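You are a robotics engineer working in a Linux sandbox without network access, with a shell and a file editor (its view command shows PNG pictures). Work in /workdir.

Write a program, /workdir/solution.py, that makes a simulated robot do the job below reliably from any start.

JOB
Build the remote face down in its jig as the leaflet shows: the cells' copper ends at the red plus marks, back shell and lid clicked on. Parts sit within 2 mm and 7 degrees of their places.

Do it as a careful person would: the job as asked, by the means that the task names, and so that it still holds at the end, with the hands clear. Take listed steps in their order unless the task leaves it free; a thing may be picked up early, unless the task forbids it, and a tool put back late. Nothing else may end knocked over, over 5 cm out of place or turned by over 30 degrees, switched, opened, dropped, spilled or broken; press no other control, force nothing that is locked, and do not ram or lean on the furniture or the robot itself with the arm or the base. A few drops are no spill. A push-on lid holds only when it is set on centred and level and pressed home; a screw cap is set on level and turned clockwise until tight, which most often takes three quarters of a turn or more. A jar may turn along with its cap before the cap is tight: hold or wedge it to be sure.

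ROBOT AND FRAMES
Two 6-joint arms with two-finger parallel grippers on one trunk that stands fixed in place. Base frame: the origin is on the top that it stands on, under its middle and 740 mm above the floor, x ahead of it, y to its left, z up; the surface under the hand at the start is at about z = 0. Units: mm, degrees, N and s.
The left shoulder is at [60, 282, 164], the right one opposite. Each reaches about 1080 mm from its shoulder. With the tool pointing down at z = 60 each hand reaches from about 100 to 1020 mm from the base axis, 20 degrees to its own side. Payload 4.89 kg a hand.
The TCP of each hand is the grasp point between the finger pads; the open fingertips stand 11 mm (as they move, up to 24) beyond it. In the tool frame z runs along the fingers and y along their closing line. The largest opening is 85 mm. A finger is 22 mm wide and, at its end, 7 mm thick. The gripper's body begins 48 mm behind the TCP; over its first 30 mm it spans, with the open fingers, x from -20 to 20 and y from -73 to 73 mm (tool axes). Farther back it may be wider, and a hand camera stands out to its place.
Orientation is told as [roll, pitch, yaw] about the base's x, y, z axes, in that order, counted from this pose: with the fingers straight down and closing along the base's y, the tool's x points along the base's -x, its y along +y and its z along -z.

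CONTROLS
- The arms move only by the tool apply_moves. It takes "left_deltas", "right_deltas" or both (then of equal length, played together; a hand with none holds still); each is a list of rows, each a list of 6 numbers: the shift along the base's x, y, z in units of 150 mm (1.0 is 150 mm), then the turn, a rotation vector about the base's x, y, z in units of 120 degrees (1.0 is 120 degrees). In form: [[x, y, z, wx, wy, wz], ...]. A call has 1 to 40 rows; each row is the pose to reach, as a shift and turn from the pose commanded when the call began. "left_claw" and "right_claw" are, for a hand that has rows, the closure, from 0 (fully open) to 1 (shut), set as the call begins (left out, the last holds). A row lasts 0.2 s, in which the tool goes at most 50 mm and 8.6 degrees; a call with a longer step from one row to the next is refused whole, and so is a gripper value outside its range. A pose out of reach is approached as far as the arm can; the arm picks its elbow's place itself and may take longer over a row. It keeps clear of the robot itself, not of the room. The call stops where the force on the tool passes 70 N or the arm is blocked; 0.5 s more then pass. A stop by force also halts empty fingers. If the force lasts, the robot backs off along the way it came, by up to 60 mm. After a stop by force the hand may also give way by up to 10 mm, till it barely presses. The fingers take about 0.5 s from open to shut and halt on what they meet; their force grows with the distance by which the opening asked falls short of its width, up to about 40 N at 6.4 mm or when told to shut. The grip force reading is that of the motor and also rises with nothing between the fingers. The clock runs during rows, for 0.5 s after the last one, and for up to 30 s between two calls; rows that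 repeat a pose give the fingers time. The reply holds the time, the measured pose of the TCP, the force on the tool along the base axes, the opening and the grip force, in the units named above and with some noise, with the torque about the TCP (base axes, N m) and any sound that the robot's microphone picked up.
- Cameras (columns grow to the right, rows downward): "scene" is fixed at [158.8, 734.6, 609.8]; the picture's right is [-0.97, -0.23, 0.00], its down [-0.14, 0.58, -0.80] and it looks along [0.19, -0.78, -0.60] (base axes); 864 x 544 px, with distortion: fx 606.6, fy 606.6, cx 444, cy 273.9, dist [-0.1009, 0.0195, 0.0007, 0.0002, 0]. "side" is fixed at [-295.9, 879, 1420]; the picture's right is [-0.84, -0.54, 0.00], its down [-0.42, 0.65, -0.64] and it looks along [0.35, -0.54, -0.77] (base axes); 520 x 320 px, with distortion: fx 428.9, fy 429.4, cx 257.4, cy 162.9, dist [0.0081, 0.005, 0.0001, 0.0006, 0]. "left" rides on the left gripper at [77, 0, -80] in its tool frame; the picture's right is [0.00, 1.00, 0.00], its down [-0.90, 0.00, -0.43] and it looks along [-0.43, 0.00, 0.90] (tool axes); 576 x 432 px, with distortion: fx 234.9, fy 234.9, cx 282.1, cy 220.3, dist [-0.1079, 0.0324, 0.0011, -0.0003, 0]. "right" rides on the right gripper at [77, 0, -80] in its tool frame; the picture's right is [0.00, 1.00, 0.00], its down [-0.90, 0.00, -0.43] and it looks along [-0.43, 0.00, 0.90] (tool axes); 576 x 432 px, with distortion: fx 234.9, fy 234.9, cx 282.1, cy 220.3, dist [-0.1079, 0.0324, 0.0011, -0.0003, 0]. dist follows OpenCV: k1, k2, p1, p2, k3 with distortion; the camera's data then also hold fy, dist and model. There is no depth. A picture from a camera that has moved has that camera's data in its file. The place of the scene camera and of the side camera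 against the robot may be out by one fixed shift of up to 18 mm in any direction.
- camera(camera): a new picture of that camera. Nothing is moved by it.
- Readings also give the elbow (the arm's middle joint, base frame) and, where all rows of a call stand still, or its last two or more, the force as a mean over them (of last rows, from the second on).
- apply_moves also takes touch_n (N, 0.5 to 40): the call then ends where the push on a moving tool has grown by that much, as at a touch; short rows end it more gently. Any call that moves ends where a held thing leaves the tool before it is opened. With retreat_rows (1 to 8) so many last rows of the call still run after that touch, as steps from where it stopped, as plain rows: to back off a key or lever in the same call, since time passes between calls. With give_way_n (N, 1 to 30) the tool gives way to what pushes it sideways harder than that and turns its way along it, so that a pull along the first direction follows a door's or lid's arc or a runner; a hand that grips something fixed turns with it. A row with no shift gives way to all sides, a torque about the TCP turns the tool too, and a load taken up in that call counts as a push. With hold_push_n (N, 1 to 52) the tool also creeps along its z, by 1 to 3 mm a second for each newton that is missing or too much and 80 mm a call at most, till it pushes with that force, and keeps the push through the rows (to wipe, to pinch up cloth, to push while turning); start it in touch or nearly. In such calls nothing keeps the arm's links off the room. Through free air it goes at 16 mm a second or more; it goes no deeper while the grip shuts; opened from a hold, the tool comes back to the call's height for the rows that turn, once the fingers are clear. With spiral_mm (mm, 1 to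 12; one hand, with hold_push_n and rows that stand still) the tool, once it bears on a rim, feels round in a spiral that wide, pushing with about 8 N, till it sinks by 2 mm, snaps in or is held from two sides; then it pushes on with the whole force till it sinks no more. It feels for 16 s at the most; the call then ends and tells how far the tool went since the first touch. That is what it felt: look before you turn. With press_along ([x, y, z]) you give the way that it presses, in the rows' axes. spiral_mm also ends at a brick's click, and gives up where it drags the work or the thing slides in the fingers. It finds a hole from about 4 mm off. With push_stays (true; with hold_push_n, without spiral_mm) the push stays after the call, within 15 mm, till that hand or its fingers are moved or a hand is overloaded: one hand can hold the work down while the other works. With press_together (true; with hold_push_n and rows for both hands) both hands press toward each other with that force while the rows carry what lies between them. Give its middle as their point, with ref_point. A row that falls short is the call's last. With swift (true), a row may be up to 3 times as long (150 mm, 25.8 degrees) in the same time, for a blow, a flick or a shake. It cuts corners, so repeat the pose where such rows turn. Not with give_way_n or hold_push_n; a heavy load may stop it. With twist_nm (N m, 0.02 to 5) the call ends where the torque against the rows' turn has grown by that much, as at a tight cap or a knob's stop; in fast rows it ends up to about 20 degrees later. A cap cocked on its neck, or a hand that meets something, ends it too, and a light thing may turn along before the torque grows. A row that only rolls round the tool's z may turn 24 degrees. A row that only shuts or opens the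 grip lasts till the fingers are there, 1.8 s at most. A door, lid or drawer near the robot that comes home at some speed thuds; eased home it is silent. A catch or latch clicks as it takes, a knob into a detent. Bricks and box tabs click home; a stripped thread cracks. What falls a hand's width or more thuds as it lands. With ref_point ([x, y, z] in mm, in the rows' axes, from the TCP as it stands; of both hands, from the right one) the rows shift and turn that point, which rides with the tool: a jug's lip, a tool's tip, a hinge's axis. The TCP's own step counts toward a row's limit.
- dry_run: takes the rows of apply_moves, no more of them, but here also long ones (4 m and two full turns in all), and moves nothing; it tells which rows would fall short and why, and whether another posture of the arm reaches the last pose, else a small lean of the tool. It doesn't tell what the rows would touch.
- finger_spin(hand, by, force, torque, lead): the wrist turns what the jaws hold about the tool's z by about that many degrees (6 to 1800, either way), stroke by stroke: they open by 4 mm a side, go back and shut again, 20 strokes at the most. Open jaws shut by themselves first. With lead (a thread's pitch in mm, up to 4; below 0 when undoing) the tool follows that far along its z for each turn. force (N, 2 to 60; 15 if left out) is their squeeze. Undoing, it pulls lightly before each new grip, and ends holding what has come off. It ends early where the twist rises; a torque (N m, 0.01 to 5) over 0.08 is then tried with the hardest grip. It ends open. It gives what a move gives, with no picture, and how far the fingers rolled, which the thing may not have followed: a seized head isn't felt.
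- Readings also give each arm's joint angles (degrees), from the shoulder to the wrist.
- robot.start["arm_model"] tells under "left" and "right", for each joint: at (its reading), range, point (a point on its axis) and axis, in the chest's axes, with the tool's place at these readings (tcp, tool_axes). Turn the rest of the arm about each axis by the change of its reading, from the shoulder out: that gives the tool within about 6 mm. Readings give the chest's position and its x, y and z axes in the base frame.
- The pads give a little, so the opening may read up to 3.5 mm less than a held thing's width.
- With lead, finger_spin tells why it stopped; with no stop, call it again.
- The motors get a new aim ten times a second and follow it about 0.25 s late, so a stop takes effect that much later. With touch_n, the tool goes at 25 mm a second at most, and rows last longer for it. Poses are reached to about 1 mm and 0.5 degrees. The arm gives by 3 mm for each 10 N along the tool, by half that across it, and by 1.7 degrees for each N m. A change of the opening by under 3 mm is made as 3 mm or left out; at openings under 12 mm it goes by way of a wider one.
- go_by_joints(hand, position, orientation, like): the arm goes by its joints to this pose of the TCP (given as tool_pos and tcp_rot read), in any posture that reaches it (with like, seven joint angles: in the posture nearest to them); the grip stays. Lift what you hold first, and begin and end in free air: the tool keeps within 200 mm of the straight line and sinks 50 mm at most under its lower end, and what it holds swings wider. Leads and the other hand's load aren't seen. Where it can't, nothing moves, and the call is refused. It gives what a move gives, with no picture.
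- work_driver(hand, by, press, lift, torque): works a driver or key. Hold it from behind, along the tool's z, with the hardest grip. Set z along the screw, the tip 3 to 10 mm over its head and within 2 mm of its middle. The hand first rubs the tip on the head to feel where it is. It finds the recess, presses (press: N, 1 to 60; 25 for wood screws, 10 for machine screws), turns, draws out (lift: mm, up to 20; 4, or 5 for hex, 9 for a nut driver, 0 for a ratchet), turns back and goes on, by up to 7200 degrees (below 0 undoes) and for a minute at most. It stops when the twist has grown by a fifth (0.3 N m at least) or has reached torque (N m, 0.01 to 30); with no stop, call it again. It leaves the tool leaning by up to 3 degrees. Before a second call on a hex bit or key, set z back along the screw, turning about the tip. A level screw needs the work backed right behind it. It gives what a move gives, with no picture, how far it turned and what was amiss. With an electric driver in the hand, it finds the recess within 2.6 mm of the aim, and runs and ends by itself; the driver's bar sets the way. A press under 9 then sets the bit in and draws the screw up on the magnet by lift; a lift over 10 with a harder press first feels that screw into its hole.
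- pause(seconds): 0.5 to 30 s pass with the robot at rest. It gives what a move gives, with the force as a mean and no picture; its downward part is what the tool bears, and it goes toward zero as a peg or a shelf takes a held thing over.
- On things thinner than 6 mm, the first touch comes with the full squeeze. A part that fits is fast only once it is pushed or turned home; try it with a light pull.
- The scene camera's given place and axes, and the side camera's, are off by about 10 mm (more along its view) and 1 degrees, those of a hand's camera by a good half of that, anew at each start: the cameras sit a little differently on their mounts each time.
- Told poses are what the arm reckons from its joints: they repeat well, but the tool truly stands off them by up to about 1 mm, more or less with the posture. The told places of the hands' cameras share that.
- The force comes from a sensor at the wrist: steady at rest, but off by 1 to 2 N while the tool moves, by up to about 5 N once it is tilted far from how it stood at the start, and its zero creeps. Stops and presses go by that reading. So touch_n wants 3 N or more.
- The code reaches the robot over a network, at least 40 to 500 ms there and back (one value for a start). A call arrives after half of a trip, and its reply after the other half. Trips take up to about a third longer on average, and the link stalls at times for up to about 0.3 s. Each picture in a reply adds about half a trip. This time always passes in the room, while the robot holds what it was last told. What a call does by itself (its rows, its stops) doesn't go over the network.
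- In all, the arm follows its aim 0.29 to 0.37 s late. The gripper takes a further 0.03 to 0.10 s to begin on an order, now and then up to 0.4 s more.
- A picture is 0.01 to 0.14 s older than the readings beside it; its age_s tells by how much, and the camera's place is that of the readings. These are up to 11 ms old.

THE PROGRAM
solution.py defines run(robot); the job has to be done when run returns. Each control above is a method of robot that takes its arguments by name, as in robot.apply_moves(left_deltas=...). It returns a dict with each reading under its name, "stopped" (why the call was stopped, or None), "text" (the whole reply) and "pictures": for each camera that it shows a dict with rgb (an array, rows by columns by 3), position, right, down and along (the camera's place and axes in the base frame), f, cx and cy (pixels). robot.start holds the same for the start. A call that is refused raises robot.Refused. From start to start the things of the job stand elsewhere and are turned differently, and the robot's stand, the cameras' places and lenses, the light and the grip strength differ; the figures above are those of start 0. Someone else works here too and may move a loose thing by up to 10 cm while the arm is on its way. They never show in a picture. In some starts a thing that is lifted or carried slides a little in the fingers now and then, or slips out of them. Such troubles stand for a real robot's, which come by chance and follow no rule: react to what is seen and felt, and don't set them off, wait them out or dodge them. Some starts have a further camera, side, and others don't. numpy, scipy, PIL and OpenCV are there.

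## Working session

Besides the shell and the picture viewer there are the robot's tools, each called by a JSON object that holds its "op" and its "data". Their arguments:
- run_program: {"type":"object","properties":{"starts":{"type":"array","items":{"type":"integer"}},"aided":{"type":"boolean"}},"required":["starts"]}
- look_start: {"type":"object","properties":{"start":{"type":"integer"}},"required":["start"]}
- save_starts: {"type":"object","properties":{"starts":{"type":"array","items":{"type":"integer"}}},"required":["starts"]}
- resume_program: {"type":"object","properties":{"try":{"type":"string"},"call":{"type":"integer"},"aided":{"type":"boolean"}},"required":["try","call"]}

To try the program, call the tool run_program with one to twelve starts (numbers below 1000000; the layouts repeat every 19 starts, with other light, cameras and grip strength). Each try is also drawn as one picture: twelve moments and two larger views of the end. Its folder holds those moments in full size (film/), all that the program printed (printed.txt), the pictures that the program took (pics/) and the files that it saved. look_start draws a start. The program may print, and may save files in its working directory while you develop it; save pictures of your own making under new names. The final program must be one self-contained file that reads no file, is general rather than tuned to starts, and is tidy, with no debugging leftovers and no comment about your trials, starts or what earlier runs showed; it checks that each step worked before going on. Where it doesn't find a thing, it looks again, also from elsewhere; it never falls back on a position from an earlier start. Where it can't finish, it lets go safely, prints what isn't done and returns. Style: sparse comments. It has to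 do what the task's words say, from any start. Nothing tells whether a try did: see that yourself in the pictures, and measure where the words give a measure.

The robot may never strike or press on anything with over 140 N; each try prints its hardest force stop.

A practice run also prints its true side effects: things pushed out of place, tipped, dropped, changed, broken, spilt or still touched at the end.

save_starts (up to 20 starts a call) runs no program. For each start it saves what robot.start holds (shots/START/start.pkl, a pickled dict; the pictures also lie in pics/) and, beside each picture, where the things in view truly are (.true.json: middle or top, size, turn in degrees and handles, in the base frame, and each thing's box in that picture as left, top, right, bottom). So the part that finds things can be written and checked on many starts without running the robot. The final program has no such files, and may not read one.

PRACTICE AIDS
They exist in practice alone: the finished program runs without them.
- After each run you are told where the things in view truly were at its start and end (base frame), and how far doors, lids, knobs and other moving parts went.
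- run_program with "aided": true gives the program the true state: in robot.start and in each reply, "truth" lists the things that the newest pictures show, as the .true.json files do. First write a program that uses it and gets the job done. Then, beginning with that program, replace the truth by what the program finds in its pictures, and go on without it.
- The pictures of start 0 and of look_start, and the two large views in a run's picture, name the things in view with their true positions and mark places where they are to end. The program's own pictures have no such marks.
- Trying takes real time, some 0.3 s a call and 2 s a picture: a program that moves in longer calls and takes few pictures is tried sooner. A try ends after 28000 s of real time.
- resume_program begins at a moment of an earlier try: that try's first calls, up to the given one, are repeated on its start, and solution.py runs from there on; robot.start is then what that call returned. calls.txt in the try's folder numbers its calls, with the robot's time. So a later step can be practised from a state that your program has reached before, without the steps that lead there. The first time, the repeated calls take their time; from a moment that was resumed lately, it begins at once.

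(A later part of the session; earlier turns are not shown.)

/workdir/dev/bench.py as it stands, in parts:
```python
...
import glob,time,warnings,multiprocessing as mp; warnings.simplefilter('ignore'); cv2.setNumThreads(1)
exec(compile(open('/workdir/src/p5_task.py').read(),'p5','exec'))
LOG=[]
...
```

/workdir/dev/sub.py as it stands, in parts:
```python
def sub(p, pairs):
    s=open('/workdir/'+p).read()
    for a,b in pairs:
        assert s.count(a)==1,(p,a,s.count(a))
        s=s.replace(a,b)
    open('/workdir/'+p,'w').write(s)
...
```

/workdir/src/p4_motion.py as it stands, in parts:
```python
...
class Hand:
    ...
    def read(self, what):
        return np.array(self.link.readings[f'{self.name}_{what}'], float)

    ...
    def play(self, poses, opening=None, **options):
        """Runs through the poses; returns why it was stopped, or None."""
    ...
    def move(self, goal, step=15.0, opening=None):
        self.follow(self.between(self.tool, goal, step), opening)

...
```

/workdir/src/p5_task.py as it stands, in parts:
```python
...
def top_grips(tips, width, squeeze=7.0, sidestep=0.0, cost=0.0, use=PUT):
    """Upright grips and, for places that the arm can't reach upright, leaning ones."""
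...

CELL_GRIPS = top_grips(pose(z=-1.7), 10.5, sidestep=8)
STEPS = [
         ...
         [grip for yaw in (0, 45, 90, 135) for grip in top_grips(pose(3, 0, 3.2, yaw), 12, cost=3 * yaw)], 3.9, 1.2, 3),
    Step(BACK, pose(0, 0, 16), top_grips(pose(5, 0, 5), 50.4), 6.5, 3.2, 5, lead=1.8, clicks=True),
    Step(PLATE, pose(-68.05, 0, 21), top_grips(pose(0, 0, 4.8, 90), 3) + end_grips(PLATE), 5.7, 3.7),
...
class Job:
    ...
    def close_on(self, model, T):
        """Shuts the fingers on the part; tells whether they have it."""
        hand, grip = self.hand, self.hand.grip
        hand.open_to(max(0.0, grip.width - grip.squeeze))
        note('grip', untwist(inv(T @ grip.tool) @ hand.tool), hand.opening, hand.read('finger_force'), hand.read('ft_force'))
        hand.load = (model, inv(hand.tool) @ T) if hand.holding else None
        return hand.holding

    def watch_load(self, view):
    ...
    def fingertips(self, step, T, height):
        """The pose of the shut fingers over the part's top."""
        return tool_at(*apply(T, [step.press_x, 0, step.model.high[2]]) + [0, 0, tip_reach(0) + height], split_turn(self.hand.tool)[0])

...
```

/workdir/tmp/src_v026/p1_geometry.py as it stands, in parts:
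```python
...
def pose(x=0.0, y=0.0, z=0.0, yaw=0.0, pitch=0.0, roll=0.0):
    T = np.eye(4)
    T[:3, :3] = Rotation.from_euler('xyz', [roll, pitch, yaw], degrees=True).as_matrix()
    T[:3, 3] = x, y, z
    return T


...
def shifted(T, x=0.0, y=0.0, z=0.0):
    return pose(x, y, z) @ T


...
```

```bash
cd /workdir; cat src/p1*; cat dev/aid.py; cat dev/sum.sh dev/lg.sh dev/sub.py
```

```text
"""Builds the remote in its jig with two arms, guided by the hand cameras and by touch.

Lengths are in mm and angles in degrees. Poses are 4x4 matrices.
"""
import contextlib
import functools
import itertools

import cv2
import numpy as np
from scipy import ndimage
from scipy.spatial.transform import Rotation


# ---------------------------------------------------------------- geometry

def pose(x=0.0, y=0.0, z=0.0, yaw=0.0, pitch=0.0, roll=0.0):
    T = np.eye(4)
    T[:3, :3] = Rotation.from_euler('xyz', [roll, pitch, yaw], degrees=True).as_matrix()
    T[:3, 3] = x, y, z
    return T


def twist(v):
    """Poses from shifts and rotation vectors, (..., 6)."""
    v = np.asarray(v, float)
    T = np.zeros(v.shape[:-1] + (4, 4))
    T[..., :3, :3] = Rotation.from_rotvec(v[..., 3:], degrees=True).as_matrix()
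    T[..., :3, 3] = v[..., :3]
    T[..., 3, 3] = 1
    return T


def untwist(T):
    return np.r_[T[:3, 3], Rotation.from_matrix(T[:3, :3]).as_rotvec(degrees=True)]


def inv(T):
    return np.linalg.inv(T)


def apply(T, points):
    return np.asarray(points, float) @ T[:3, :3].T + T[:3, 3]


def carry(poses, points):
    """The points at each of many poses."""
    return points @ poses[:, :3, :3].transpose(0, 2, 1) + poses[:, None, :3, 3]


def shifted(T, x=0.0, y=0.0, z=0.0):
    return pose(x, y, z) @ T


def wrap(angle):
    return (angle + 180.0) % 360.0 - 180.0


def norm(v):
    return np.linalg.norm(v, axis=-1)


def first(items):
    return items[0]


def yaw_of(T):
    return np.degrees(np.arctan2(T[1, 0] - T[0, 1], T[0, 0] + T[1, 1]))


def tilt_of(T):
    return np.degrees(np.arccos(np.clip(T[2, 2], -1, 1)))


def turn_between(A, B):
    return norm(untwist(inv(A) @ B)[3:])


def levelled(T):
    return pose(*T[:3, 3], yaw_of(T))


DOWN = pose(pitch=180)
CAMERA_LEAN = 25.5
NOMINAL_MOUNT = pose(77, 0, -80, pitch=-CAMERA_LEAN) @ pose(yaw=90)
PAD_HALF, PAD_THICK = 11.0, 6.6
FULL_OPENING = 85.2


def tip_reach(opening):
    """How far the fingertips stand beyond the TCP."""
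    return np.interp(opening, [0, 12.5, 17.2, 25.2, 38.5, 51.2, 60, 68.5, 77, 85.2],
                     [24.0, 24.5, 24.55, 24.25, 23.15, 21.15, 19.25, 17.05, 14.3, 11.1])


def mirrored(boxes, xs=(1,), ys=(1, -1)):
    return [sorted((b[0] * i, b[1] * i)) + sorted((b[2] * j, b[3] * j)) + list(b[4:])
            for b in boxes for i in xs for j in ys]


def gripper_boxes(opening):
    """The gripper in its tool frame, as boxes (x0, x1, y0, y1, z0, z1)."""
    y, tip = opening / 2, tip_reach(opening)
    return np.array(mirrored([[-PAD_HALF, PAD_HALF, y, y + PAD_THICK, tip - 38, tip],
                              [-8, 8, y, y + 13.5, tip - 38, tip - 4.5],
                              [-19.5, 19.5, y + 1, y + 17, tip - 50, tip - 33],
                              [-15, 15, y + 1, y + 35, tip - 58, tip - 36],
                              [-20, 20, min(y, 12), 74, -70, tip - 52],
                              [-38, 38, 0, 45, -150, -52]]))


def lattice(box, spacing=20.0):
    """Points that span a box."""
    axes = [np.linspace(low, high, 2 + int((high - low) / spacing)) for low, high in np.reshape(box, (3, 2))]
    return np.array(list(itertools.product(*axes)))


def blocked(points, eye, boxes, shrink=0.2):
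    """Which points the boxes hide from the eye."""
    if not len(boxes):
        return np.zeros(len(points), bool)
    ray = (eye - points)[:, None] + 1e-9
    a = (boxes[:, 0::2] + shrink - points[:, None]) / ray
    b = (boxes[:, 1::2] - shrink - points[:, None]) / ray
    near, far = np.minimum(a, b).max(2), np.maximum(a, b).min(2)
    return ((far > np.maximum(near, 0)) & (near < 1)).any(1)


def distance_to(points, boxes):
    """Signed distance from each point to the nearest box."""
    d = np.maximum(boxes[:, 0::2] - points[:, None], points[:, None] - boxes[:, 1::2])
    return (norm(np.maximum(d, 0)) + np.minimum(d.max(2), 0)).min(1)


def lift_over(points, things, margin=0.4):
    """How far the points have to be raised to clear the things, each given as (boxes, level pose)."""
    height = 0.0
    for boxes, T in things:
        p = apply(inv(T), points)[:, None]
        over = ((p[..., :2] > boxes[:, [0, 2]] - margin) & (p[..., :2] < boxes[:, [1, 3]] + margin)).all(2)
        height = max(height, (over * (boxes[:, 5] - p[..., 2])).max())
    return height


class Stuck(Exception):
    """A step could not be done this time."""


class Lost(Stuck):
    """A part was not found anywhere on the bench."""


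MISHAPS = (Stuck, ValueError, cv2.error)


# ======== DEV ========
import pickle, traceback, time, warnings
warnings.simplefilter('ignore')
np.set_printoptions(precision=2, suppress=True, linewidth=170)
LOG = open('log.txt', 'a', buffering=1)
def fmt(w):
    if isinstance(w, np.ndarray) and w.shape == (4, 4):
        e = Rotation.from_matrix(w[:3, :3]).as_euler('xyz', degrees=True)
        return f'<{w[0,3]:.1f} {w[1,3]:.1f} {w[2,3]:.1f} r{e[0]:.1f} p{e[1]:.1f} y{e[2]:.1f}>'
    if isinstance(w, (float, np.floating)): return f'{w:.2f}'
    return str(w)
T0 = time.time(); JOB = [None]
def note(*w):
    print(f'[{NOW[0]}]', *map(fmt, w), *([f'(wall {time.time() - T0:.0f}s, robot {JOB[0].link.readings["time"]:.0f}s)'] if w[0] == '==' else []), file=LOG)
    if w[0] == '==': JOB[0].dump()
    if w[0] in ('TROUBLE', 'GAVE UP') and not isinstance(w[1], Stuck): traceback.print_exc(file=LOG); print('BUG', w[1])
NOW = [0]; TIMES = open('times.txt', 'a', buffering=1)
_call = Link.call
def call(self, control, **a):
    t = time.time(); t0 = self.readings['time']
    try: r = _call(self, control, **a)
    finally: NOW[0] += 1
    print(NOW[0], control, 'touch_n' in a, round(self.readings['time'] - t0, 1), round(time.time() - t, 1), file=TIMES)
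    if r.get('stopped') and 'as much as was asked' not in r['stopped']: note('STOP', r['stopped'][:150])
    for k in r:
        if not k.startswith("stops so far") and k not in self.robot.start and k not in ('stopped', 'text', 'pictures', 'truth') and control == 'apply_moves' and not any(w in k for w in ('allow a turn', 'mean force', 'stopped in')): note('KEY', k, r[k])
    for l in r.get('text', '').splitlines():
        if l.split(':')[0] not in r and not l.startswith('stopped') and control == 'apply_moves' or 'click' in l or 'thud' in l: note('TEXT', l[:300])
    if control == 'dry_run' and 'every row' not in r['text']: note('DRY', r['text'][:200])
    return r
Link.call = call
TRUE = {'display': 'display', 'key mat': 'key mat', 'power button': 'orange power button', 'red window': 'red window', 'circuit board': 'circuit board',
        'back shell': 'back shell', 'contact plate': 'contact plate', 'cell': 'small black cell', 'battery lid': 'battery lid'}
class Logged(Job):
    def __init__(s, robot):
        super().__init__(robot); s.shots = []; s.states = []; JOB[0] = s
    def state(s):
        return dict(call=NOW[0], placed=len(s.placed), hand=s.hand and s.hand.name, mounts={h.name: h.mount.tolist() for h in (s.left, s.right)}, jig={h.name: T.tolist() for h, T in s.jig.items()},
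                    room=[float(s.room.left), float(s.room.right), float(s.room.front), s.room.leaflet.tolist()], places={STEPS.index(k): T.tolist() for k, T in s.places.items()})
    def dump(s):
        s.states.append(s.state())
        pickle.dump(s.states, open('states.pkl', 'wb'))
    def look(s, tag):
        v = s.hand.look(); tr = s.link.readings.get('truth', [])
        s.shots.append(dict(picture=v.picture, name=s.hand.name, tool=v.tool, opening=v.opening, tag=tag, truth=tr, call=NOW[0], step=len(s.placed),
                            load=s.hand.load and s.hand.load[1], places={STEPS.index(k): T for k, T in s.places.items()}))
        if tag not in ('low', 'calib', 'marks', 'over', 'lifted') and len(s.placed) < 10 and tr:
            m = STEPS[len(s.placed)].model; c = [t for t in tr if t['name'] == TRUE[m.name]]
            t = min(c, key=lambda t: norm(np.array(t['centre']) - v.tool[:3, 3])) if c else None
            note('  true', tag, *((t['centre'], t['yaw'], t['tilt']) if t else ()))
        return v
def run(robot):
    job = Logged(robot)
    try:
        if 'RESUME' in globals():
            R = RESUME; NOW[0] = R['call']
            for h in (job.left, job.right): h.mount = np.array(R['mounts'][h.name]); job.jig[h] = np.array(R['jig'][h.name])
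            job.hand = getattr(job, R['hand']); job.placed = STEPS[:R['placed']]
            job.room.left, job.room.right, job.room.front = R['room'][:3]; job.room.leaflet = np.array(R['room'][3]); job.room.leaflet_boxes = LEAFLET.boxes
            job.places = {STEPS[k]: np.array(T) for k, T in R['places'].items()}
            globals().get('experiment', lambda j: j.build())(job)
        else: globals().get('experiment', lambda j: j.run())(job)
        note('==', 'end')
    except Exception: traceback.print_exc(file=LOG); print('CRASH')
    pickle.dump(dict(shots=job.shots, mounts={h.name: h.mount for h in (job.left, job.right)}, jig={h.name: T for h, T in job.jig.items()}, state=job.state()), open('shots.pkl', 'wb'))
#!/bin/bash
for r in /workdir/runs/$1_*; do echo "## $(basename $r)"; grep "TROUBLE\|] == \|turning\|Traceback\|GAVE\|dragged\|offered\|leant\|held push" $r/log.txt | sed 's/(wall.*//; s/stopped in row//; s/; the commanded.*//; s/TROUBLE/!/; s/== //; s/turning.*/turning/; s/dragged.*/dragged/; s/offered.*/offered/' | cut -c1-90 | head -${N:-45} | tr '\n' '|'; echo; done
#!/bin/bash
# lg.sh RUN FROM TO [exclude]
awk -v a=$2 -v b=$3 '{n=substr($1,2)+0; if (n>=a && n<=b) print}' /workdir/runs/$1/log.txt | grep -vE "\] (${4:-xxxx}) " | cut -c1-${5:-130}
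def sub(p, pairs):
    s=open('/workdir/'+p).read()
    for a,b in pairs:
        assert s.count(a)==1,(p,a,s.count(a))
        s=s.replace(a,b)
    open('/workdir/'+p,'w').write(s)
def cut(p,a,b):
    s=open('/workdir/'+p).read(); i=s.index(a); return s[i:s.index(b,i)]
```

```bash
cd /workdir; cat dev/st.py; python dev/st.py cell 022 | tail -50; python dev/st.py "back shell" 017 | tail -50
```

```text
import glob,re,sys
want=sys.argv[1]
for f in sorted(glob.glob('/workdir/runs/0*/log.txt')):
    if f<'/workdir/runs/'+(sys.argv[2] if len(sys.argv)>2 else '017'): continue
    step=None; out=[]; prev=None
    for l in open(f):
        if '] == ' in l: step=l.split('== ')[1].split(' (')[0]
        if step==want and l!=prev:
            v=re.findall(r'-?\d+\.\d*',l.split(']',1)[1]) if ']' in l else []
            if '] down' in l: out.append(f'({v[1]},{v[2]},{float(v[3])-float(v[0]):.1f})')
            if '] press ' in l: out.append(f'p{v[0]}')
            if 'TROUBLE' in l: out.append('!')
        prev=l
    if out: print(f[14:25],*out[:12])
022_start47 (0.21,-0.2,-0.2) p-0.30 (0.09,-0.09,0.0) p-0.12
022_start55 (0.07,-0.28,-0.5) p-0.93 (0.8,-0.03,1.5) p-0.74
023_start49 (0.35,-0.01,0.2) p-0.41 (-0.33,0.05,0.2) p-0.19
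023_start57 (0.22,0.24,-0.9) p-0.61 (-0.14,-0.19,-0.0) p-0.64
023_start58 (-0.51,-0.7,-0.6) p-0.55 (0.01,0.21,0.3) p-0.57
023_start62 (-0.03,-0.02,0.2) p0.08 (-0.58,-0.28,0.0) p-0.15
023_start64 (0.22,0.26,-0.3) p-0.66 (0.36,0.14,0.2) p-0.69
023_start66 (0.34,0.56,0.8) p-0.10 (0.13,-0.16,0.5) p-0.42
023_start69 (-0.04,0.42,-0.2) p-0.44 (0.28,-0.51,0.7) p-0.56
026_start78 (0.02,0.07,-0.1) p-0.45 (-0.17,-0.15,-0.7) p-0.53
026_start80 ! (0.42,0.05,-0.5) p-0.49 (0.07,-0.08,0.1) p-0.29
026_start84 (-0.1,0.24,-0.3) p-0.29 (-0.05,0.01,-0.6) p-0.60
026_start85 (0.58,0.09,-0.6) p-0.11 (0.14,-0.04,-0.6) p-0.43
026_start88 (0.29,0.14,-1.0) p-0.47 (0.18,-0.55,-0.8) p-0.78
026_start90 (-0.21,0.76,-0.7) p-0.34 (0.25,-0.47,-0.2) p-0.25
026_start94 (-0.34,0.18,-0.6) p-0.71 (-0.12,-0.15,-0.4) p-0.52
017_start19 (-0.31,0.19,3.8) (-0.74,0.89,3.1) (1.06,1.09,4.4) (1.,0.49,3.1) (-0.71,0.05,5.9) (-0.72,0.25,5.5) (0.69,0.76,5.0) (0.55,0.75,4.8) (-0.05,-0.34,5.2) (0.11,-0.63,4.8) ! (-0.4,0.23,3.0)
017_start20 (0.4,0.73,1.0) p1.80 p0.50
017_start24 (-0.18,0.65,1.3) p1.54 p1.54 p0.34
017_start25 (0.3,0.45,5.5) (0.4,-0.05,5.3) (0.58,0.29,1.4) p1.73 p1.73 p0.53
017_start26 (-0.08,-0.14,3.9) (-0.18,-0.04,4.1) (1.78,0.47,3.8) (2.58,0.76,3.1) (-0.95,-0.14,1.4) p1.55 p0.45
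017_start29 (-0.54,0.53,1.4) p1.66 p1.56 p0.46
020_start29 ! ! (-0.36,0.49,1.9) p1.46 p1.46 p0.26
020_start30 ! (-0.35,0.24,1.5) p1.73 p0.23
020_start32 ! ! ! ! ! ! ! ! ! ! ! !
020_start36 ! (-0.57,0.36,1.1) p1.94 p1.94 p0.64
022_start47 (1.35,0.97,2.9) p4.52 ! (-0.06,-0.05,1.6) p2.02 p1.92 p0.72
022_start55 (-0.3,0.07,0.6) p1.73 p0.23
023_start49 (0.57,0.22,4.0) (0.68,0.72,2.9) p1.58 p1.58 p0.08
023_start57 (-0.56,0.48,1.1) p1.61 p1.61 p0.31
023_start58 (-0.34,0.51,1.4) p1.44 p0.14
023_start62 (-0.15,-0.16,1.0) p1.29 p0.39
023_start64 (-0.81,0.45,1.4) p1.61 p0.61
023_start66 (-0.5,0.29,1.1) p1.97 p0.87
023_start69 (1.51,0.29,3.3) (0.88,0.59,1.3) p1.65 p1.65 p0.65
026_start78 ! (-0.28,0.3,0.8) p1.57 p0.57
026_start80 (-0.21,0.1,1.4) p1.41 p0.21
026_start84 (-0.2,-0.13,0.7) p1.75 p0.35
026_start85 (-0.54,0.82,0.7) p1.86 p0.76
026_start88 (1.65,0.73,2.8) p2.90 p2.40 p2.40 ! (0.07,0.71,0.9) p1.60 p0.40
026_start90 (-0.09,0.48,1.4) p1.95 p1.85 p0.75
026_start92 (0.25,-0.61,1.0) p1.59 p0.59
026_start94 (-0.11,0.31,1.1) p1.66 p1.46 p0.16
```

```bash
cd /workdir/dev; python - <<'E'
from sub import *
sub('src/p5_task.py',[
("top_grips(pose(z=-1.7), 10.5, sidestep=8)","top_grips(pose(z=-2.3), 10.5, sidestep=8)"),
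("50.4), 6.5, 3.2, 5, lead","50.4), 6.5, 2.3, 5, lead"),
("""hand.read('ft_force'))
        hand.move(self.fingertips(step, seat, 13))
        hand.move(hand.raised""","""hand.read('ft_force'))
                hand.play([shifted(hand.tool, z=15)] * 2)
        hand.move(self.fingertips(step, seat, 13))
        hand.move(hand.raised"""),
])
E
cd /workdir; ./build.sh dev/aid.py; timeout 500 python dev/mock.py 1 0.1 015_start9 | tail -5; cp -r src tmp/src_v027
```

```text
== display | == power button | TROUBLE it does not sit in its place | TROUBLE force | == key mat | == red window | == circuit board | == back shell | == contact plate | TROUBLE the fingers did not get it | == cell | TROUBLE the fingers did not get it | TROUBLE it does not sit in its place | TROUBLE force | == cell | TROUBLE the fingers did not get it | == battery lid | calls 302 40 s
```

{"op": "run_program", "data": {"starts": [95,96,98,100,101,102,105,111], "aided": true}}

```text
start 95: the program ran to its end; ended at 665 s after 316 calls; force stops 0; side effects: none; picture: runs/027_start95/film.png
truly, at the start (base frame, mm): display middle [301.0, 211.0, 19.0], turned -56.0 degrees; key mat middle [258.0, 274.0, 20.0], turned -56.0 degrees; orange power button middle [221.0, 328.0, 21.0], turned -56.0 degrees; red window middle [440.0, 88.0, 6.0], turned -94.0 degrees; circuit board middle [345.0, 280.0, 22.0], turned -56.0 degrees; contact plate middle [140.0, -91.0, 5.0], turned 159.0 degrees; small black cell middle [216.0, -332.0, 19.0], turned -83.0 degrees; small black cell middle [226.0, -416.0, 19.0], turned -83.0 degrees; back shell middle [288.0, -298.0, 19.0], turned -83.0 degrees; battery lid middle [409.0, -425.0, 6.0], turned -156.0 degrees; leaflet middle [613.0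, -26.0, 133.0], turned -86.0 degrees; front shell middle [278.0, -45.0, 14.0], turned -90.0 degrees
truly, at the end (base frame, mm): display middle [278.0, -90.0, 13.0], turned -90.0 degrees; key mat middle [278.0, -14.0, 11.0], turned -91.0 degrees; orange power button middle [278.0, -54.0, 12.0], turned -90.0 degrees; circuit board middle [278.0, -45.0, 21.0], turned -91.0 degrees; contact plate middle [278.0, 23.0, 26.0], turned 90.0 degrees; small black cell middle [269.0, -1.0, 26.0], turned 90.0 degrees; small black cell middle [287.0, -1.0, 26.0], turned -90.0 degrees; back shell middle [278.0, -45.0, 23.0], turned -90.0 degrees; battery lid middle [278.0, 1.0, 28.0], turned -90.0 degrees

start 96: the program ran to its end; ended at 1130 s after 500 calls; force stops 0; side effects: none; picture: runs/027_start96/film.png
truly, at the start (base frame, mm): display middle [189.0, 225.0, 19.0], turned -101.0 degrees; key mat middle [204.0, 301.0, 20.0], turned -101.0 degrees; orange power button middle [216.0, 365.0, 21.0], turned -101.0 degrees; red window middle [282.0, 341.0, 14.0], turned -5.0 degrees; circuit board middle [269.0, 243.0, 22.0], turned -101.0 degrees; contact plate middle [486.0, -363.0, 5.0], turned 11.0 degrees; small black cell middle [241.0, -270.0, 19.0], turned -100.0 degrees; small black cell middle [227.0, -354.0, 19.0], turned -100.0 degrees; back shell middle [320.0, -258.0, 19.0], turned -100.0 degrees; battery lid middle [461.0, -446.0, 6.0], turned -99.0 degrees; leaflet middle [575.0, -35.0, 133.0], turned -83.0 degrees; left parts board middle [231.0, 260.0, 9.0], turned -101.0 degrees
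truly, at the end (base frame, mm): display middle [279.0, -89.0, 13.0], turned -90.0 degrees; key mat middle [278.0, -13.0, 11.0], turned -90.0 degrees; orange power button middle [279.0, -53.0, 12.0], turned -90.0 degrees; circuit board middle [278.0, -44.0, 21.0], turned -90.0 degrees; contact plate middle [279.0, 24.0, 26.0], turned 90.0 degrees; small black cell middle [288.0, 0.0, 26.0], turned -90.0 degrees; small black cell middle [269.0, 0.0, 26.0], turned 90.0 degrees; back shell middle [278.0, -45.0, 23.0], turned -90.0 degrees; battery lid middle [278.0, 2.0, 28.0], turned -90.0 degrees

start 98: the program ran to its end; ended at 555 s after 325 calls; force stops 0; side effects: none; picture: runs/027_start98/film.png
truly, at the start (base frame, mm): display middle [188.0, 248.0, 19.0], turned -89.0 degrees; key mat middle [187.0, 325.0, 20.0], turned -89.0 degrees; orange power button middle [186.0, 390.0, 21.0], turned -89.0 degrees; red window middle [419.0, 367.0, 6.0], turned -7.0 degrees; circuit board middle [262.0, 281.0, 22.0], turned -89.0 degrees; contact plate middle [390.0, -11.0, 5.0], turned -104.0 degrees; small black cell middle [302.0, -195.0, 19.0], turned -90.0 degrees; small black cell middle [302.0, -280.0, 19.0], turned -90.0 degrees; back shell middle [438.0, -251.0, 15.0], turned -78.0 degrees; battery lid middle [446.0, -405.0, 6.0], turned -69.0 degrees; leaflet middle [580.0, 100.0, 133.0], turned -104.0 degrees; front shell middle [278.0, 55.0, 14.0], turned -90.0 degrees; right parts board middle [338.0, -215.0, 14.0], turned -90.0 degrees
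truly, at the end (base frame, mm): display middle [278.0, 11.0, 13.0], turned -90.0 degrees; key mat middle [278.0, 87.0, 11.0], turned -90.0 degrees; orange power button middle [278.0, 47.0, 12.0], turned -90.0 degrees; red window middle [278.0, -19.0, 17.0], turned -90.0 degrees; circuit board middle [277.0, 56.0, 21.0], turned -90.0 degrees; back shell middle [278.0, 55.0, 23.0], turned -90.0 degrees; battery lid middle [278.0, 102.0, 28.0], turned -90.0 degrees

start 100: the program ran to its end; ended at 561 s after 315 calls; force stops 0; side effects: none; picture: runs/027_start100/film.png
truly, at the start (base frame, mm): display middle [203.0, 314.0, 19.0], turned -120.0 degrees; key mat middle [242.0, 380.0, 20.0], turned -120.0 degrees; orange power button middle [274.0, 436.0, 21.0], turned -120.0 degrees; red window middle [167.0, -11.0, 6.0], turned -87.0 degrees; circuit board middle [284.0, 304.0, 22.0], turned -120.0 degrees; contact plate middle [370.0, -203.0, 5.0], turned -34.0 degrees; small black cell middle [176.0, -178.0, 19.0], turned -102.0 degrees; small black cell middle [159.0, -262.0, 19.0], turned -102.0 degrees; back shell middle [256.0, -169.0, 19.0], turned -102.0 degrees; battery lid middle [502.0, -161.0, 6.0], turned 97.0 degrees; leaflet middle [536.0, 188.0, 133.0], turned -83.0 degrees; front shell middle [278.0, 55.0, 14.0], turned -90.0 degrees; left parts board middle [254.0, 332.0, 9.0], turned -120.0 degrees
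truly, at the end (base frame, mm): display middle [278.0, 10.0, 13.0], turned -90.0 degrees; key mat middle [278.0, 86.0, 11.0], turned -90.0 degrees; orange power button middle [279.0, 46.0, 12.0], turned -90.0 degrees; red window middle [279.0, -19.0, 17.0], turned -90.0 degrees; circuit board middle [278.0, 55.0, 21.0], turned -90.0 degrees; small black cell middle [288.0, 99.0, 26.0], turned -90.0 degrees; small black cell middle [269.0, 99.0, 26.0], turned 90.0 degrees; back shell middle [278.0, 55.0, 23.0], turned -90.0 degrees; battery lid middle [278.0, 101.0, 28.0], turned -90.0 degrees

start 101: the program ran to its end; ended at 679 s after 322 calls; force stops 0; side effects: none; picture: runs/027_start101/film.png
truly, at the start (base frame, mm): display middle [146.0, 182.0, 19.0], turned -103.0 degrees; key mat middle [164.0, 257.0, 20.0], turned -103.0 degrees; orange power button middle [179.0, 320.0, 21.0], turned -103.0 degrees; red window middle [424.0, 105.0, 6.0], turned -60.0 degrees; circuit board middle [227.0, 196.0, 22.0], turned -103.0 degrees; contact plate middle [354.0, 89.0, 5.0], turned 169.0 degrees; small black cell middle [233.0, -272.0, 19.0], turned -98.0 degrees; small black cell middle [221.0, -356.0, 19.0], turned -98.0 degrees; back shell middle [451.0, -367.0, 11.0], turned 162.0 degrees; battery lid middle [403.0, -476.0, 6.0], turned 58.0 degrees; leaflet middle [560.0, 4.0, 133.0], turned -86.0 degrees; right parts board middle [265.0, -297.0, 14.0], turned -98.0 degrees; left parts board middle [190.0, 215.0, 9.0], turned -103.0 degrees
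truly, at the end (base frame, mm): display middle [228.0, -89.0, 13.0], turned -90.0 degrees; key mat middle [228.0, -13.0, 11.0], turned -90.0 degrees; orange power button middle [228.0, -54.0, 12.0], turned 90.0 degrees; circuit board middle [228.0, -44.0, 21.0], turned -90.0 degrees; contact plate middle [228.0, 23.0, 26.0], turned 90.0 degrees; small black cell middle [218.0, 0.0, 26.0], turned 90.0 degrees; small black cell middle [237.0, 0.0, 26.0], turned -90.0 degrees; back shell middle [228.0, -45.0, 23.0], turned -90.0 degrees; battery lid middle [228.0, 2.0, 28.0], turned -90.0 degrees

start 102: the program ran to its end; ended at 684 s after 341 calls; force stops 0; side effects: none; picture: runs/027_start102/film.png
truly, at the start (base frame, mm): display middle [263.0, 194.0, 19.0], turned -59.0 degrees; key mat middle [223.0, 260.0, 20.0], turned -59.0 degrees; orange power button middle [190.0, 316.0, 21.0], turned -59.0 degrees; red window middle [425.0, -105.0, 6.0], turned 105.0 degrees; circuit board middle [310.0, 260.0, 22.0], turned -59.0 degrees; contact plate middle [345.0, 40.0, 5.0], turned -156.0 degrees; small black cell middle [225.0, -342.0, 19.0], turned -95.0 degrees; small black cell middle [218.0, -427.0, 19.0], turned -95.0 degrees; back shell middle [302.0, -324.0, 19.0], turned -95.0 degrees; battery lid middle [502.0, -453.0, 6.0], turned 81.0 degrees; leaflet middle [614.0, -81.0, 133.0], turned -88.0 degrees; left parts board middle [271.0, 248.0, 9.0], turned -59.0 degrees
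truly, at the end (base frame, mm): display middle [278.0, -90.0, 13.0], turned -90.0 degrees; key mat middle [278.0, -14.0, 11.0], turned -89.0 degrees; orange power button middle [278.0, -55.0, 12.0], turned -90.0 degrees; circuit board middle [278.0, -45.0, 21.0], turned -90.0 degrees; contact plate middle [278.0, 23.0, 26.0], turned -89.0 degrees; small black cell middle [268.0, -1.0, 26.0], turned 90.0 degrees; small black cell middle [287.0, -1.0, 26.0], turned -90.0 degrees; back shell middle [278.0, -45.0, 23.0], turned -90.0 degrees; battery lid middle [278.0, 1.0, 28.0], turned -89.0 degrees

start 105: the program ran to its end; ended at 1239 s after 810 calls; force stops 0; side effects: none; picture: runs/027_start105/film.png
truly, at the start (base frame, mm): display middle [283.0, 167.0, 19.0], turned -90.0 degrees; key mat middle [282.0, 244.0, 20.0], turned -90.0 degrees; orange power button middle [282.0, 309.0, 21.0], turned -90.0 degrees; red window middle [208.0, -50.0, 6.0], turned 100.0 degrees; circuit board middle [357.0, 200.0, 22.0], turned -90.0 degrees; contact plate middle [396.0, -263.0, 5.0], turned 171.0 degrees; small black cell middle [203.0, -333.0, 19.0], turned -82.0 degrees; small black cell middle [215.0, -418.0, 19.0], turned -82.0 degrees; back shell middle [275.0, -299.0, 19.0], turned -82.0 degrees; battery lid middle [567.0, -413.0, 6.0], turned -140.0 degrees; leaflet middle [585.0, -11.0, 133.0], turned -91.0 degrees; left parts board middle [317.0, 209.0, 9.0], turned -90.0 degrees
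truly, at the end (base frame, mm): display middle [278.0, -90.0, 13.0], turned -90.0 degrees; key mat middle [279.0, -14.0, 11.0], turned -90.0 degrees; orange power button middle [279.0, -54.0, 12.0], turned -90.0 degrees; circuit board middle [278.0, -44.0, 21.0], turned -90.0 degrees; contact plate middle [276.0, 23.0, 29.0], turned -89.0 degrees; small black cell middle [203.0, -333.0, 19.0], turned -82.0 degrees; small black cell middle [215.0, -418.0, 19.0], turned -82.0 degrees; back shell middle [278.0, -45.0, 23.0], turned -90.0 degrees; battery lid middle [567.0, -413.0, 6.0], turned -140.0 degrees
Not done (contact plate: it is nowhere to be seen): contact plate, cell, cell, battery lid

start 111: the program ran to its end; ended at 594 s after 318 calls; force stops 0; side effects: none; picture: runs/027_start111/film.png
truly, at the start (base frame, mm): display middle [187.0, 164.0, 19.0], turned -98.0 degrees; key mat middle [198.0, 241.0, 20.0], turned -98.0 degrees; orange power button middle [208.0, 305.0, 21.0], turned -98.0 degrees; red window middle [438.0, 353.0, 6.0], turned 102.0 degrees; circuit board middle [266.0, 186.0, 22.0], turned -98.0 degrees; contact plate middle [275.0, -442.0, 11.0], turned -178.0 degrees; small black cell middle [254.0, -287.0, 19.0], turned -85.0 degrees; small black cell middle [261.0, -372.0, 19.0], turned -85.0 degrees; back shell middle [327.0, -256.0, 19.0], turned -85.0 degrees; battery lid middle [389.0, -442.0, 8.0], turned -66.0 degrees; leaflet middle [563.0, -140.0, 133.0], turned -73.0 degrees; front shell middle [278.0, -45.0, 14.0], turned -90.0 degrees; right parts board middle [291.0, -304.0, 14.0], turned -85.0 degrees
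truly, at the end (base frame, mm): display middle [279.0, -90.0, 13.0], turned -90.0 degrees; key mat middle [278.0, -13.0, 11.0], turned -90.0 degrees; orange power button middle [278.0, -53.0, 12.0], turned -90.0 degrees; red window middle [278.0, -118.0, 17.0], turned -90.0 degrees; circuit board middle [278.0, -44.0, 21.0], turned -90.0 degrees; contact plate middle [279.0, 24.0, 26.0], turned 90.0 degrees; small black cell middle [269.0, 0.0, 26.0], turned 90.0 degrees; small black cell middle [288.0, 0.0, 26.0], turned -91.0 degrees; back shell middle [278.0, -45.0, 23.0], turned -90.0 degrees; battery lid middle [278.0, 2.0, 28.0], turned -91.0 degrees
```

```bash
cd /workdir; dev/sum.sh 027; grep -n "== contact" runs/027_start105/log.txt
```

```text
## 027_start100
[54] display |[79] power button |[103] key mat |[127] red window |[153] circuit board |[177] back shell |[207] contact plate |[231] cell |[257] cell |[286] battery lid |[315] end |
## 027_start101
[54] display |[78] power button |[109] key mat |[134] red window |[158] circuit board |[182] back shell |[210] contact plate |[234] cell |[263] cell |[292] battery lid |[322] end |
## 027_start102
[54] display |[67] !  16 (left hand): the held thing left the tool|[83] !  6 (left hand): the held thing left the tool|[99] dragged|[106] power button |[131] key mat |[155] red window |[179] circuit board |[204] back shell |[232] contact plate |[259] cell |[285] cell |[311] battery lid |[341] end |
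## 027_start105
[54] display |[78] power button |[102] key mat |[126] red window |[151] circuit board |[175] back shell |[203] contact plate |[230] ! it does not sit in its place|[525] ! it does not stay in one place|[591] ! it does not stay in one place|[807] ! it is nowhere to be seen|[808] GAVE UP contact plate: it is nowhere to be seen|[810] end |
## 027_start111
[54] display |[78] power button |[103] key mat |[127] red window |[154] circuit board |[178] back shell |[206] contact plate |[238] cell |[263] cell |[289] battery lid |[318] end |
## 027_start95
[54] display |[78] power button |[103] key mat |[127] red window |[152] circuit board |[177] back shell |[207] contact plate |[231] cell |[257] cell |[286] battery lid |[316] end |
## 027_start96
[54] display |[83] power button |[107] key mat |[120] !  17 (right hand): the held thing left the tool|[147] ! it does not sit in its place|[160] dragged|[167] red window |[200] !  5 (right hand): the held thing left the tool|[221]   true offered|[225] !  8 (right hand): the held thing left the tool|[245]   true offered|[250] offered|[270] circuit board |[294] back shell |[324] contact plate |[348] cell |[376] cell |[393] !  7 (left hand): the held thing left the tool|[408] ! something is in the way of the fingers|[423] ! something is in the way of the fingers|[439] dragged|[470] battery lid |[500] end |
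## 027_start98
[54] display |[79] power button |[111] key mat |[135] red window |[159] circuit board |[183] back shell |[218] contact plate |[246] cell |[271] cell |[297] battery lid |[325] end |
144:[203] == contact plate (wall 1366s, robot 365s)
```

```bash
cd /workdir; dev/lg.sh 027_start105 203 300 "xxx" 170 | head -70; ls runs/027_start105/pics | sed -n 40,75p | tr '\n' ' '
```

```text
[203]   true pressed [279.0, -45.0, 23.0] -90.00 0
[203] pressed [ 0.34  0.69  0.52  0.39 -0.09  0.02] 0.88
[203] == contact plate (wall 1366s, robot 365s)
[204] chose left 3 0.00 put
[207]   true aside [396.0, -263.0, 5.0] 171.00 0
[207] seen 1.37 <387.9 -263.1 12.4 r29.8 p-4.6 y151.4>
[207] part <392.2 -264.7 6.0 r24.0 p-0.1 y157.4> 1
[208] chose left 3 0.00 put
[210]   true hover [396.0, -263.0, 5.0] 171.00 0
[210] seen 1.62 <398.3 -260.7 -0.8 r-26.4 p7.4 y169.9>
[210] joint 1.57 1.64
[210] part <396.9 -263.1 -0.5 r-0.3 p2.5 y171.2> 2
[211] chose left 3 0.00 put
[213]   true hover [396.0, -263.0, 5.0] 171.00 0
[213] seen 1.39 <397.0 -260.8 4.0 r-0.6 p-0.3 y170.9>
[213] joint 1.51 1.51
[213] part <396.3 -265.0 -2.0 r4.3 p-0.2 y170.8> 3
[216] grip [-0.36  0.14  0.14  0.32 -0.13  0.12] 2.70 35.7 [0.3 0.3 0. ]
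[218] held [-1.01 -0.1  -0.08 -0.12  0.53 -0.23] 0.69 2.70
[220] held [-0.31 -0.06  0.02 -0.16  0.84  0.18] 0.45 2.70
[220] jig [ 0.31  0.46  0.14 -0.06 -0.    0.15] 0.85
[222] down 1.44 [ 0.43 -0.57  2.66 -0.17  0.17  0.07] [0.5 0.5 2.4]
[222] down 1.44 [ 0.43 -0.57  2.66 -0.17  0.17  0.07] [0.5 0.5 2.4]
[227] press 8 True 4.11 [ 0.9 -0.9  0.6]
[230]   true pressed [276.0, 23.0, 29.0] -89.00 12
[230] pressed [ 0.47  0.27  0.08  0.01  0.04 -1.97] 0.49
[230] TROUBLE it does not sit in its place
[231]   true trouble [276.0, 23.0, 29.0] -89.00 12
[234] chose left 3 0.00 put
[237]   true aside [276.0, 23.0, 29.0] -89.00 12
[237] seen 0.71 <488.9 -16.6 2.1 r173.2 p87.8 y170.5>
[243] spot contact plate 0.53 <295.4 25.2 42.0 r19.7 p83.5 y103.8>
[258] spot contact plate 0.73 <238.3 242.2 -0.9 r-24.0 p-3.0 y170.2>
[274] spot contact plate 1.01 <206.0 -322.1 30.6 r124.5 p85.8 y129.6>
[274] at <200.5 -327.6 22.0 r166.0 p90.0 y176.3> 1
[276] chose left 0.00 0.00 drag
[279]   true aside [276.0, 23.0, 29.0] -89.00 12
[279] seen 1.01 <193.6 -263.1 10.2 r-26.9 p-5.6 y95.9>
[279] part <184.3 -266.8 23.5 r-0.5 p-7.2 y98.0> 1
[280] chose left 3 0.00 put
[282]   true hover [276.0, 23.0, 29.0] -89.00 12
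[282] seen 0.70 <238.8 37.8 -0.6 r3.5 p4.4 y166.6>
[289] spot contact plate 0.73 <517.0 -401.8 4.7 r30.4 p1.6 y38.3>
059_left.png 063_left.json 063_left.png 066_left.json 066_left.png 071_left.json 071_left.png 075_left.json 075_left.png 081_left.json 081_left.png 084_left.json 084_left.png 095_left.json 095_left.png 100_left.json 100_left.png 104_left.json 104_left.png 109_left.json 109_left.png 112_left.json 112_left.png 123_left.json 123_left.png 127_left.json 127_left.png 131_left.json 131_left.png 137_left.json 137_left.png 139_left.json 139_left.png 150_left.json 150_left.png 154_left.json 
```

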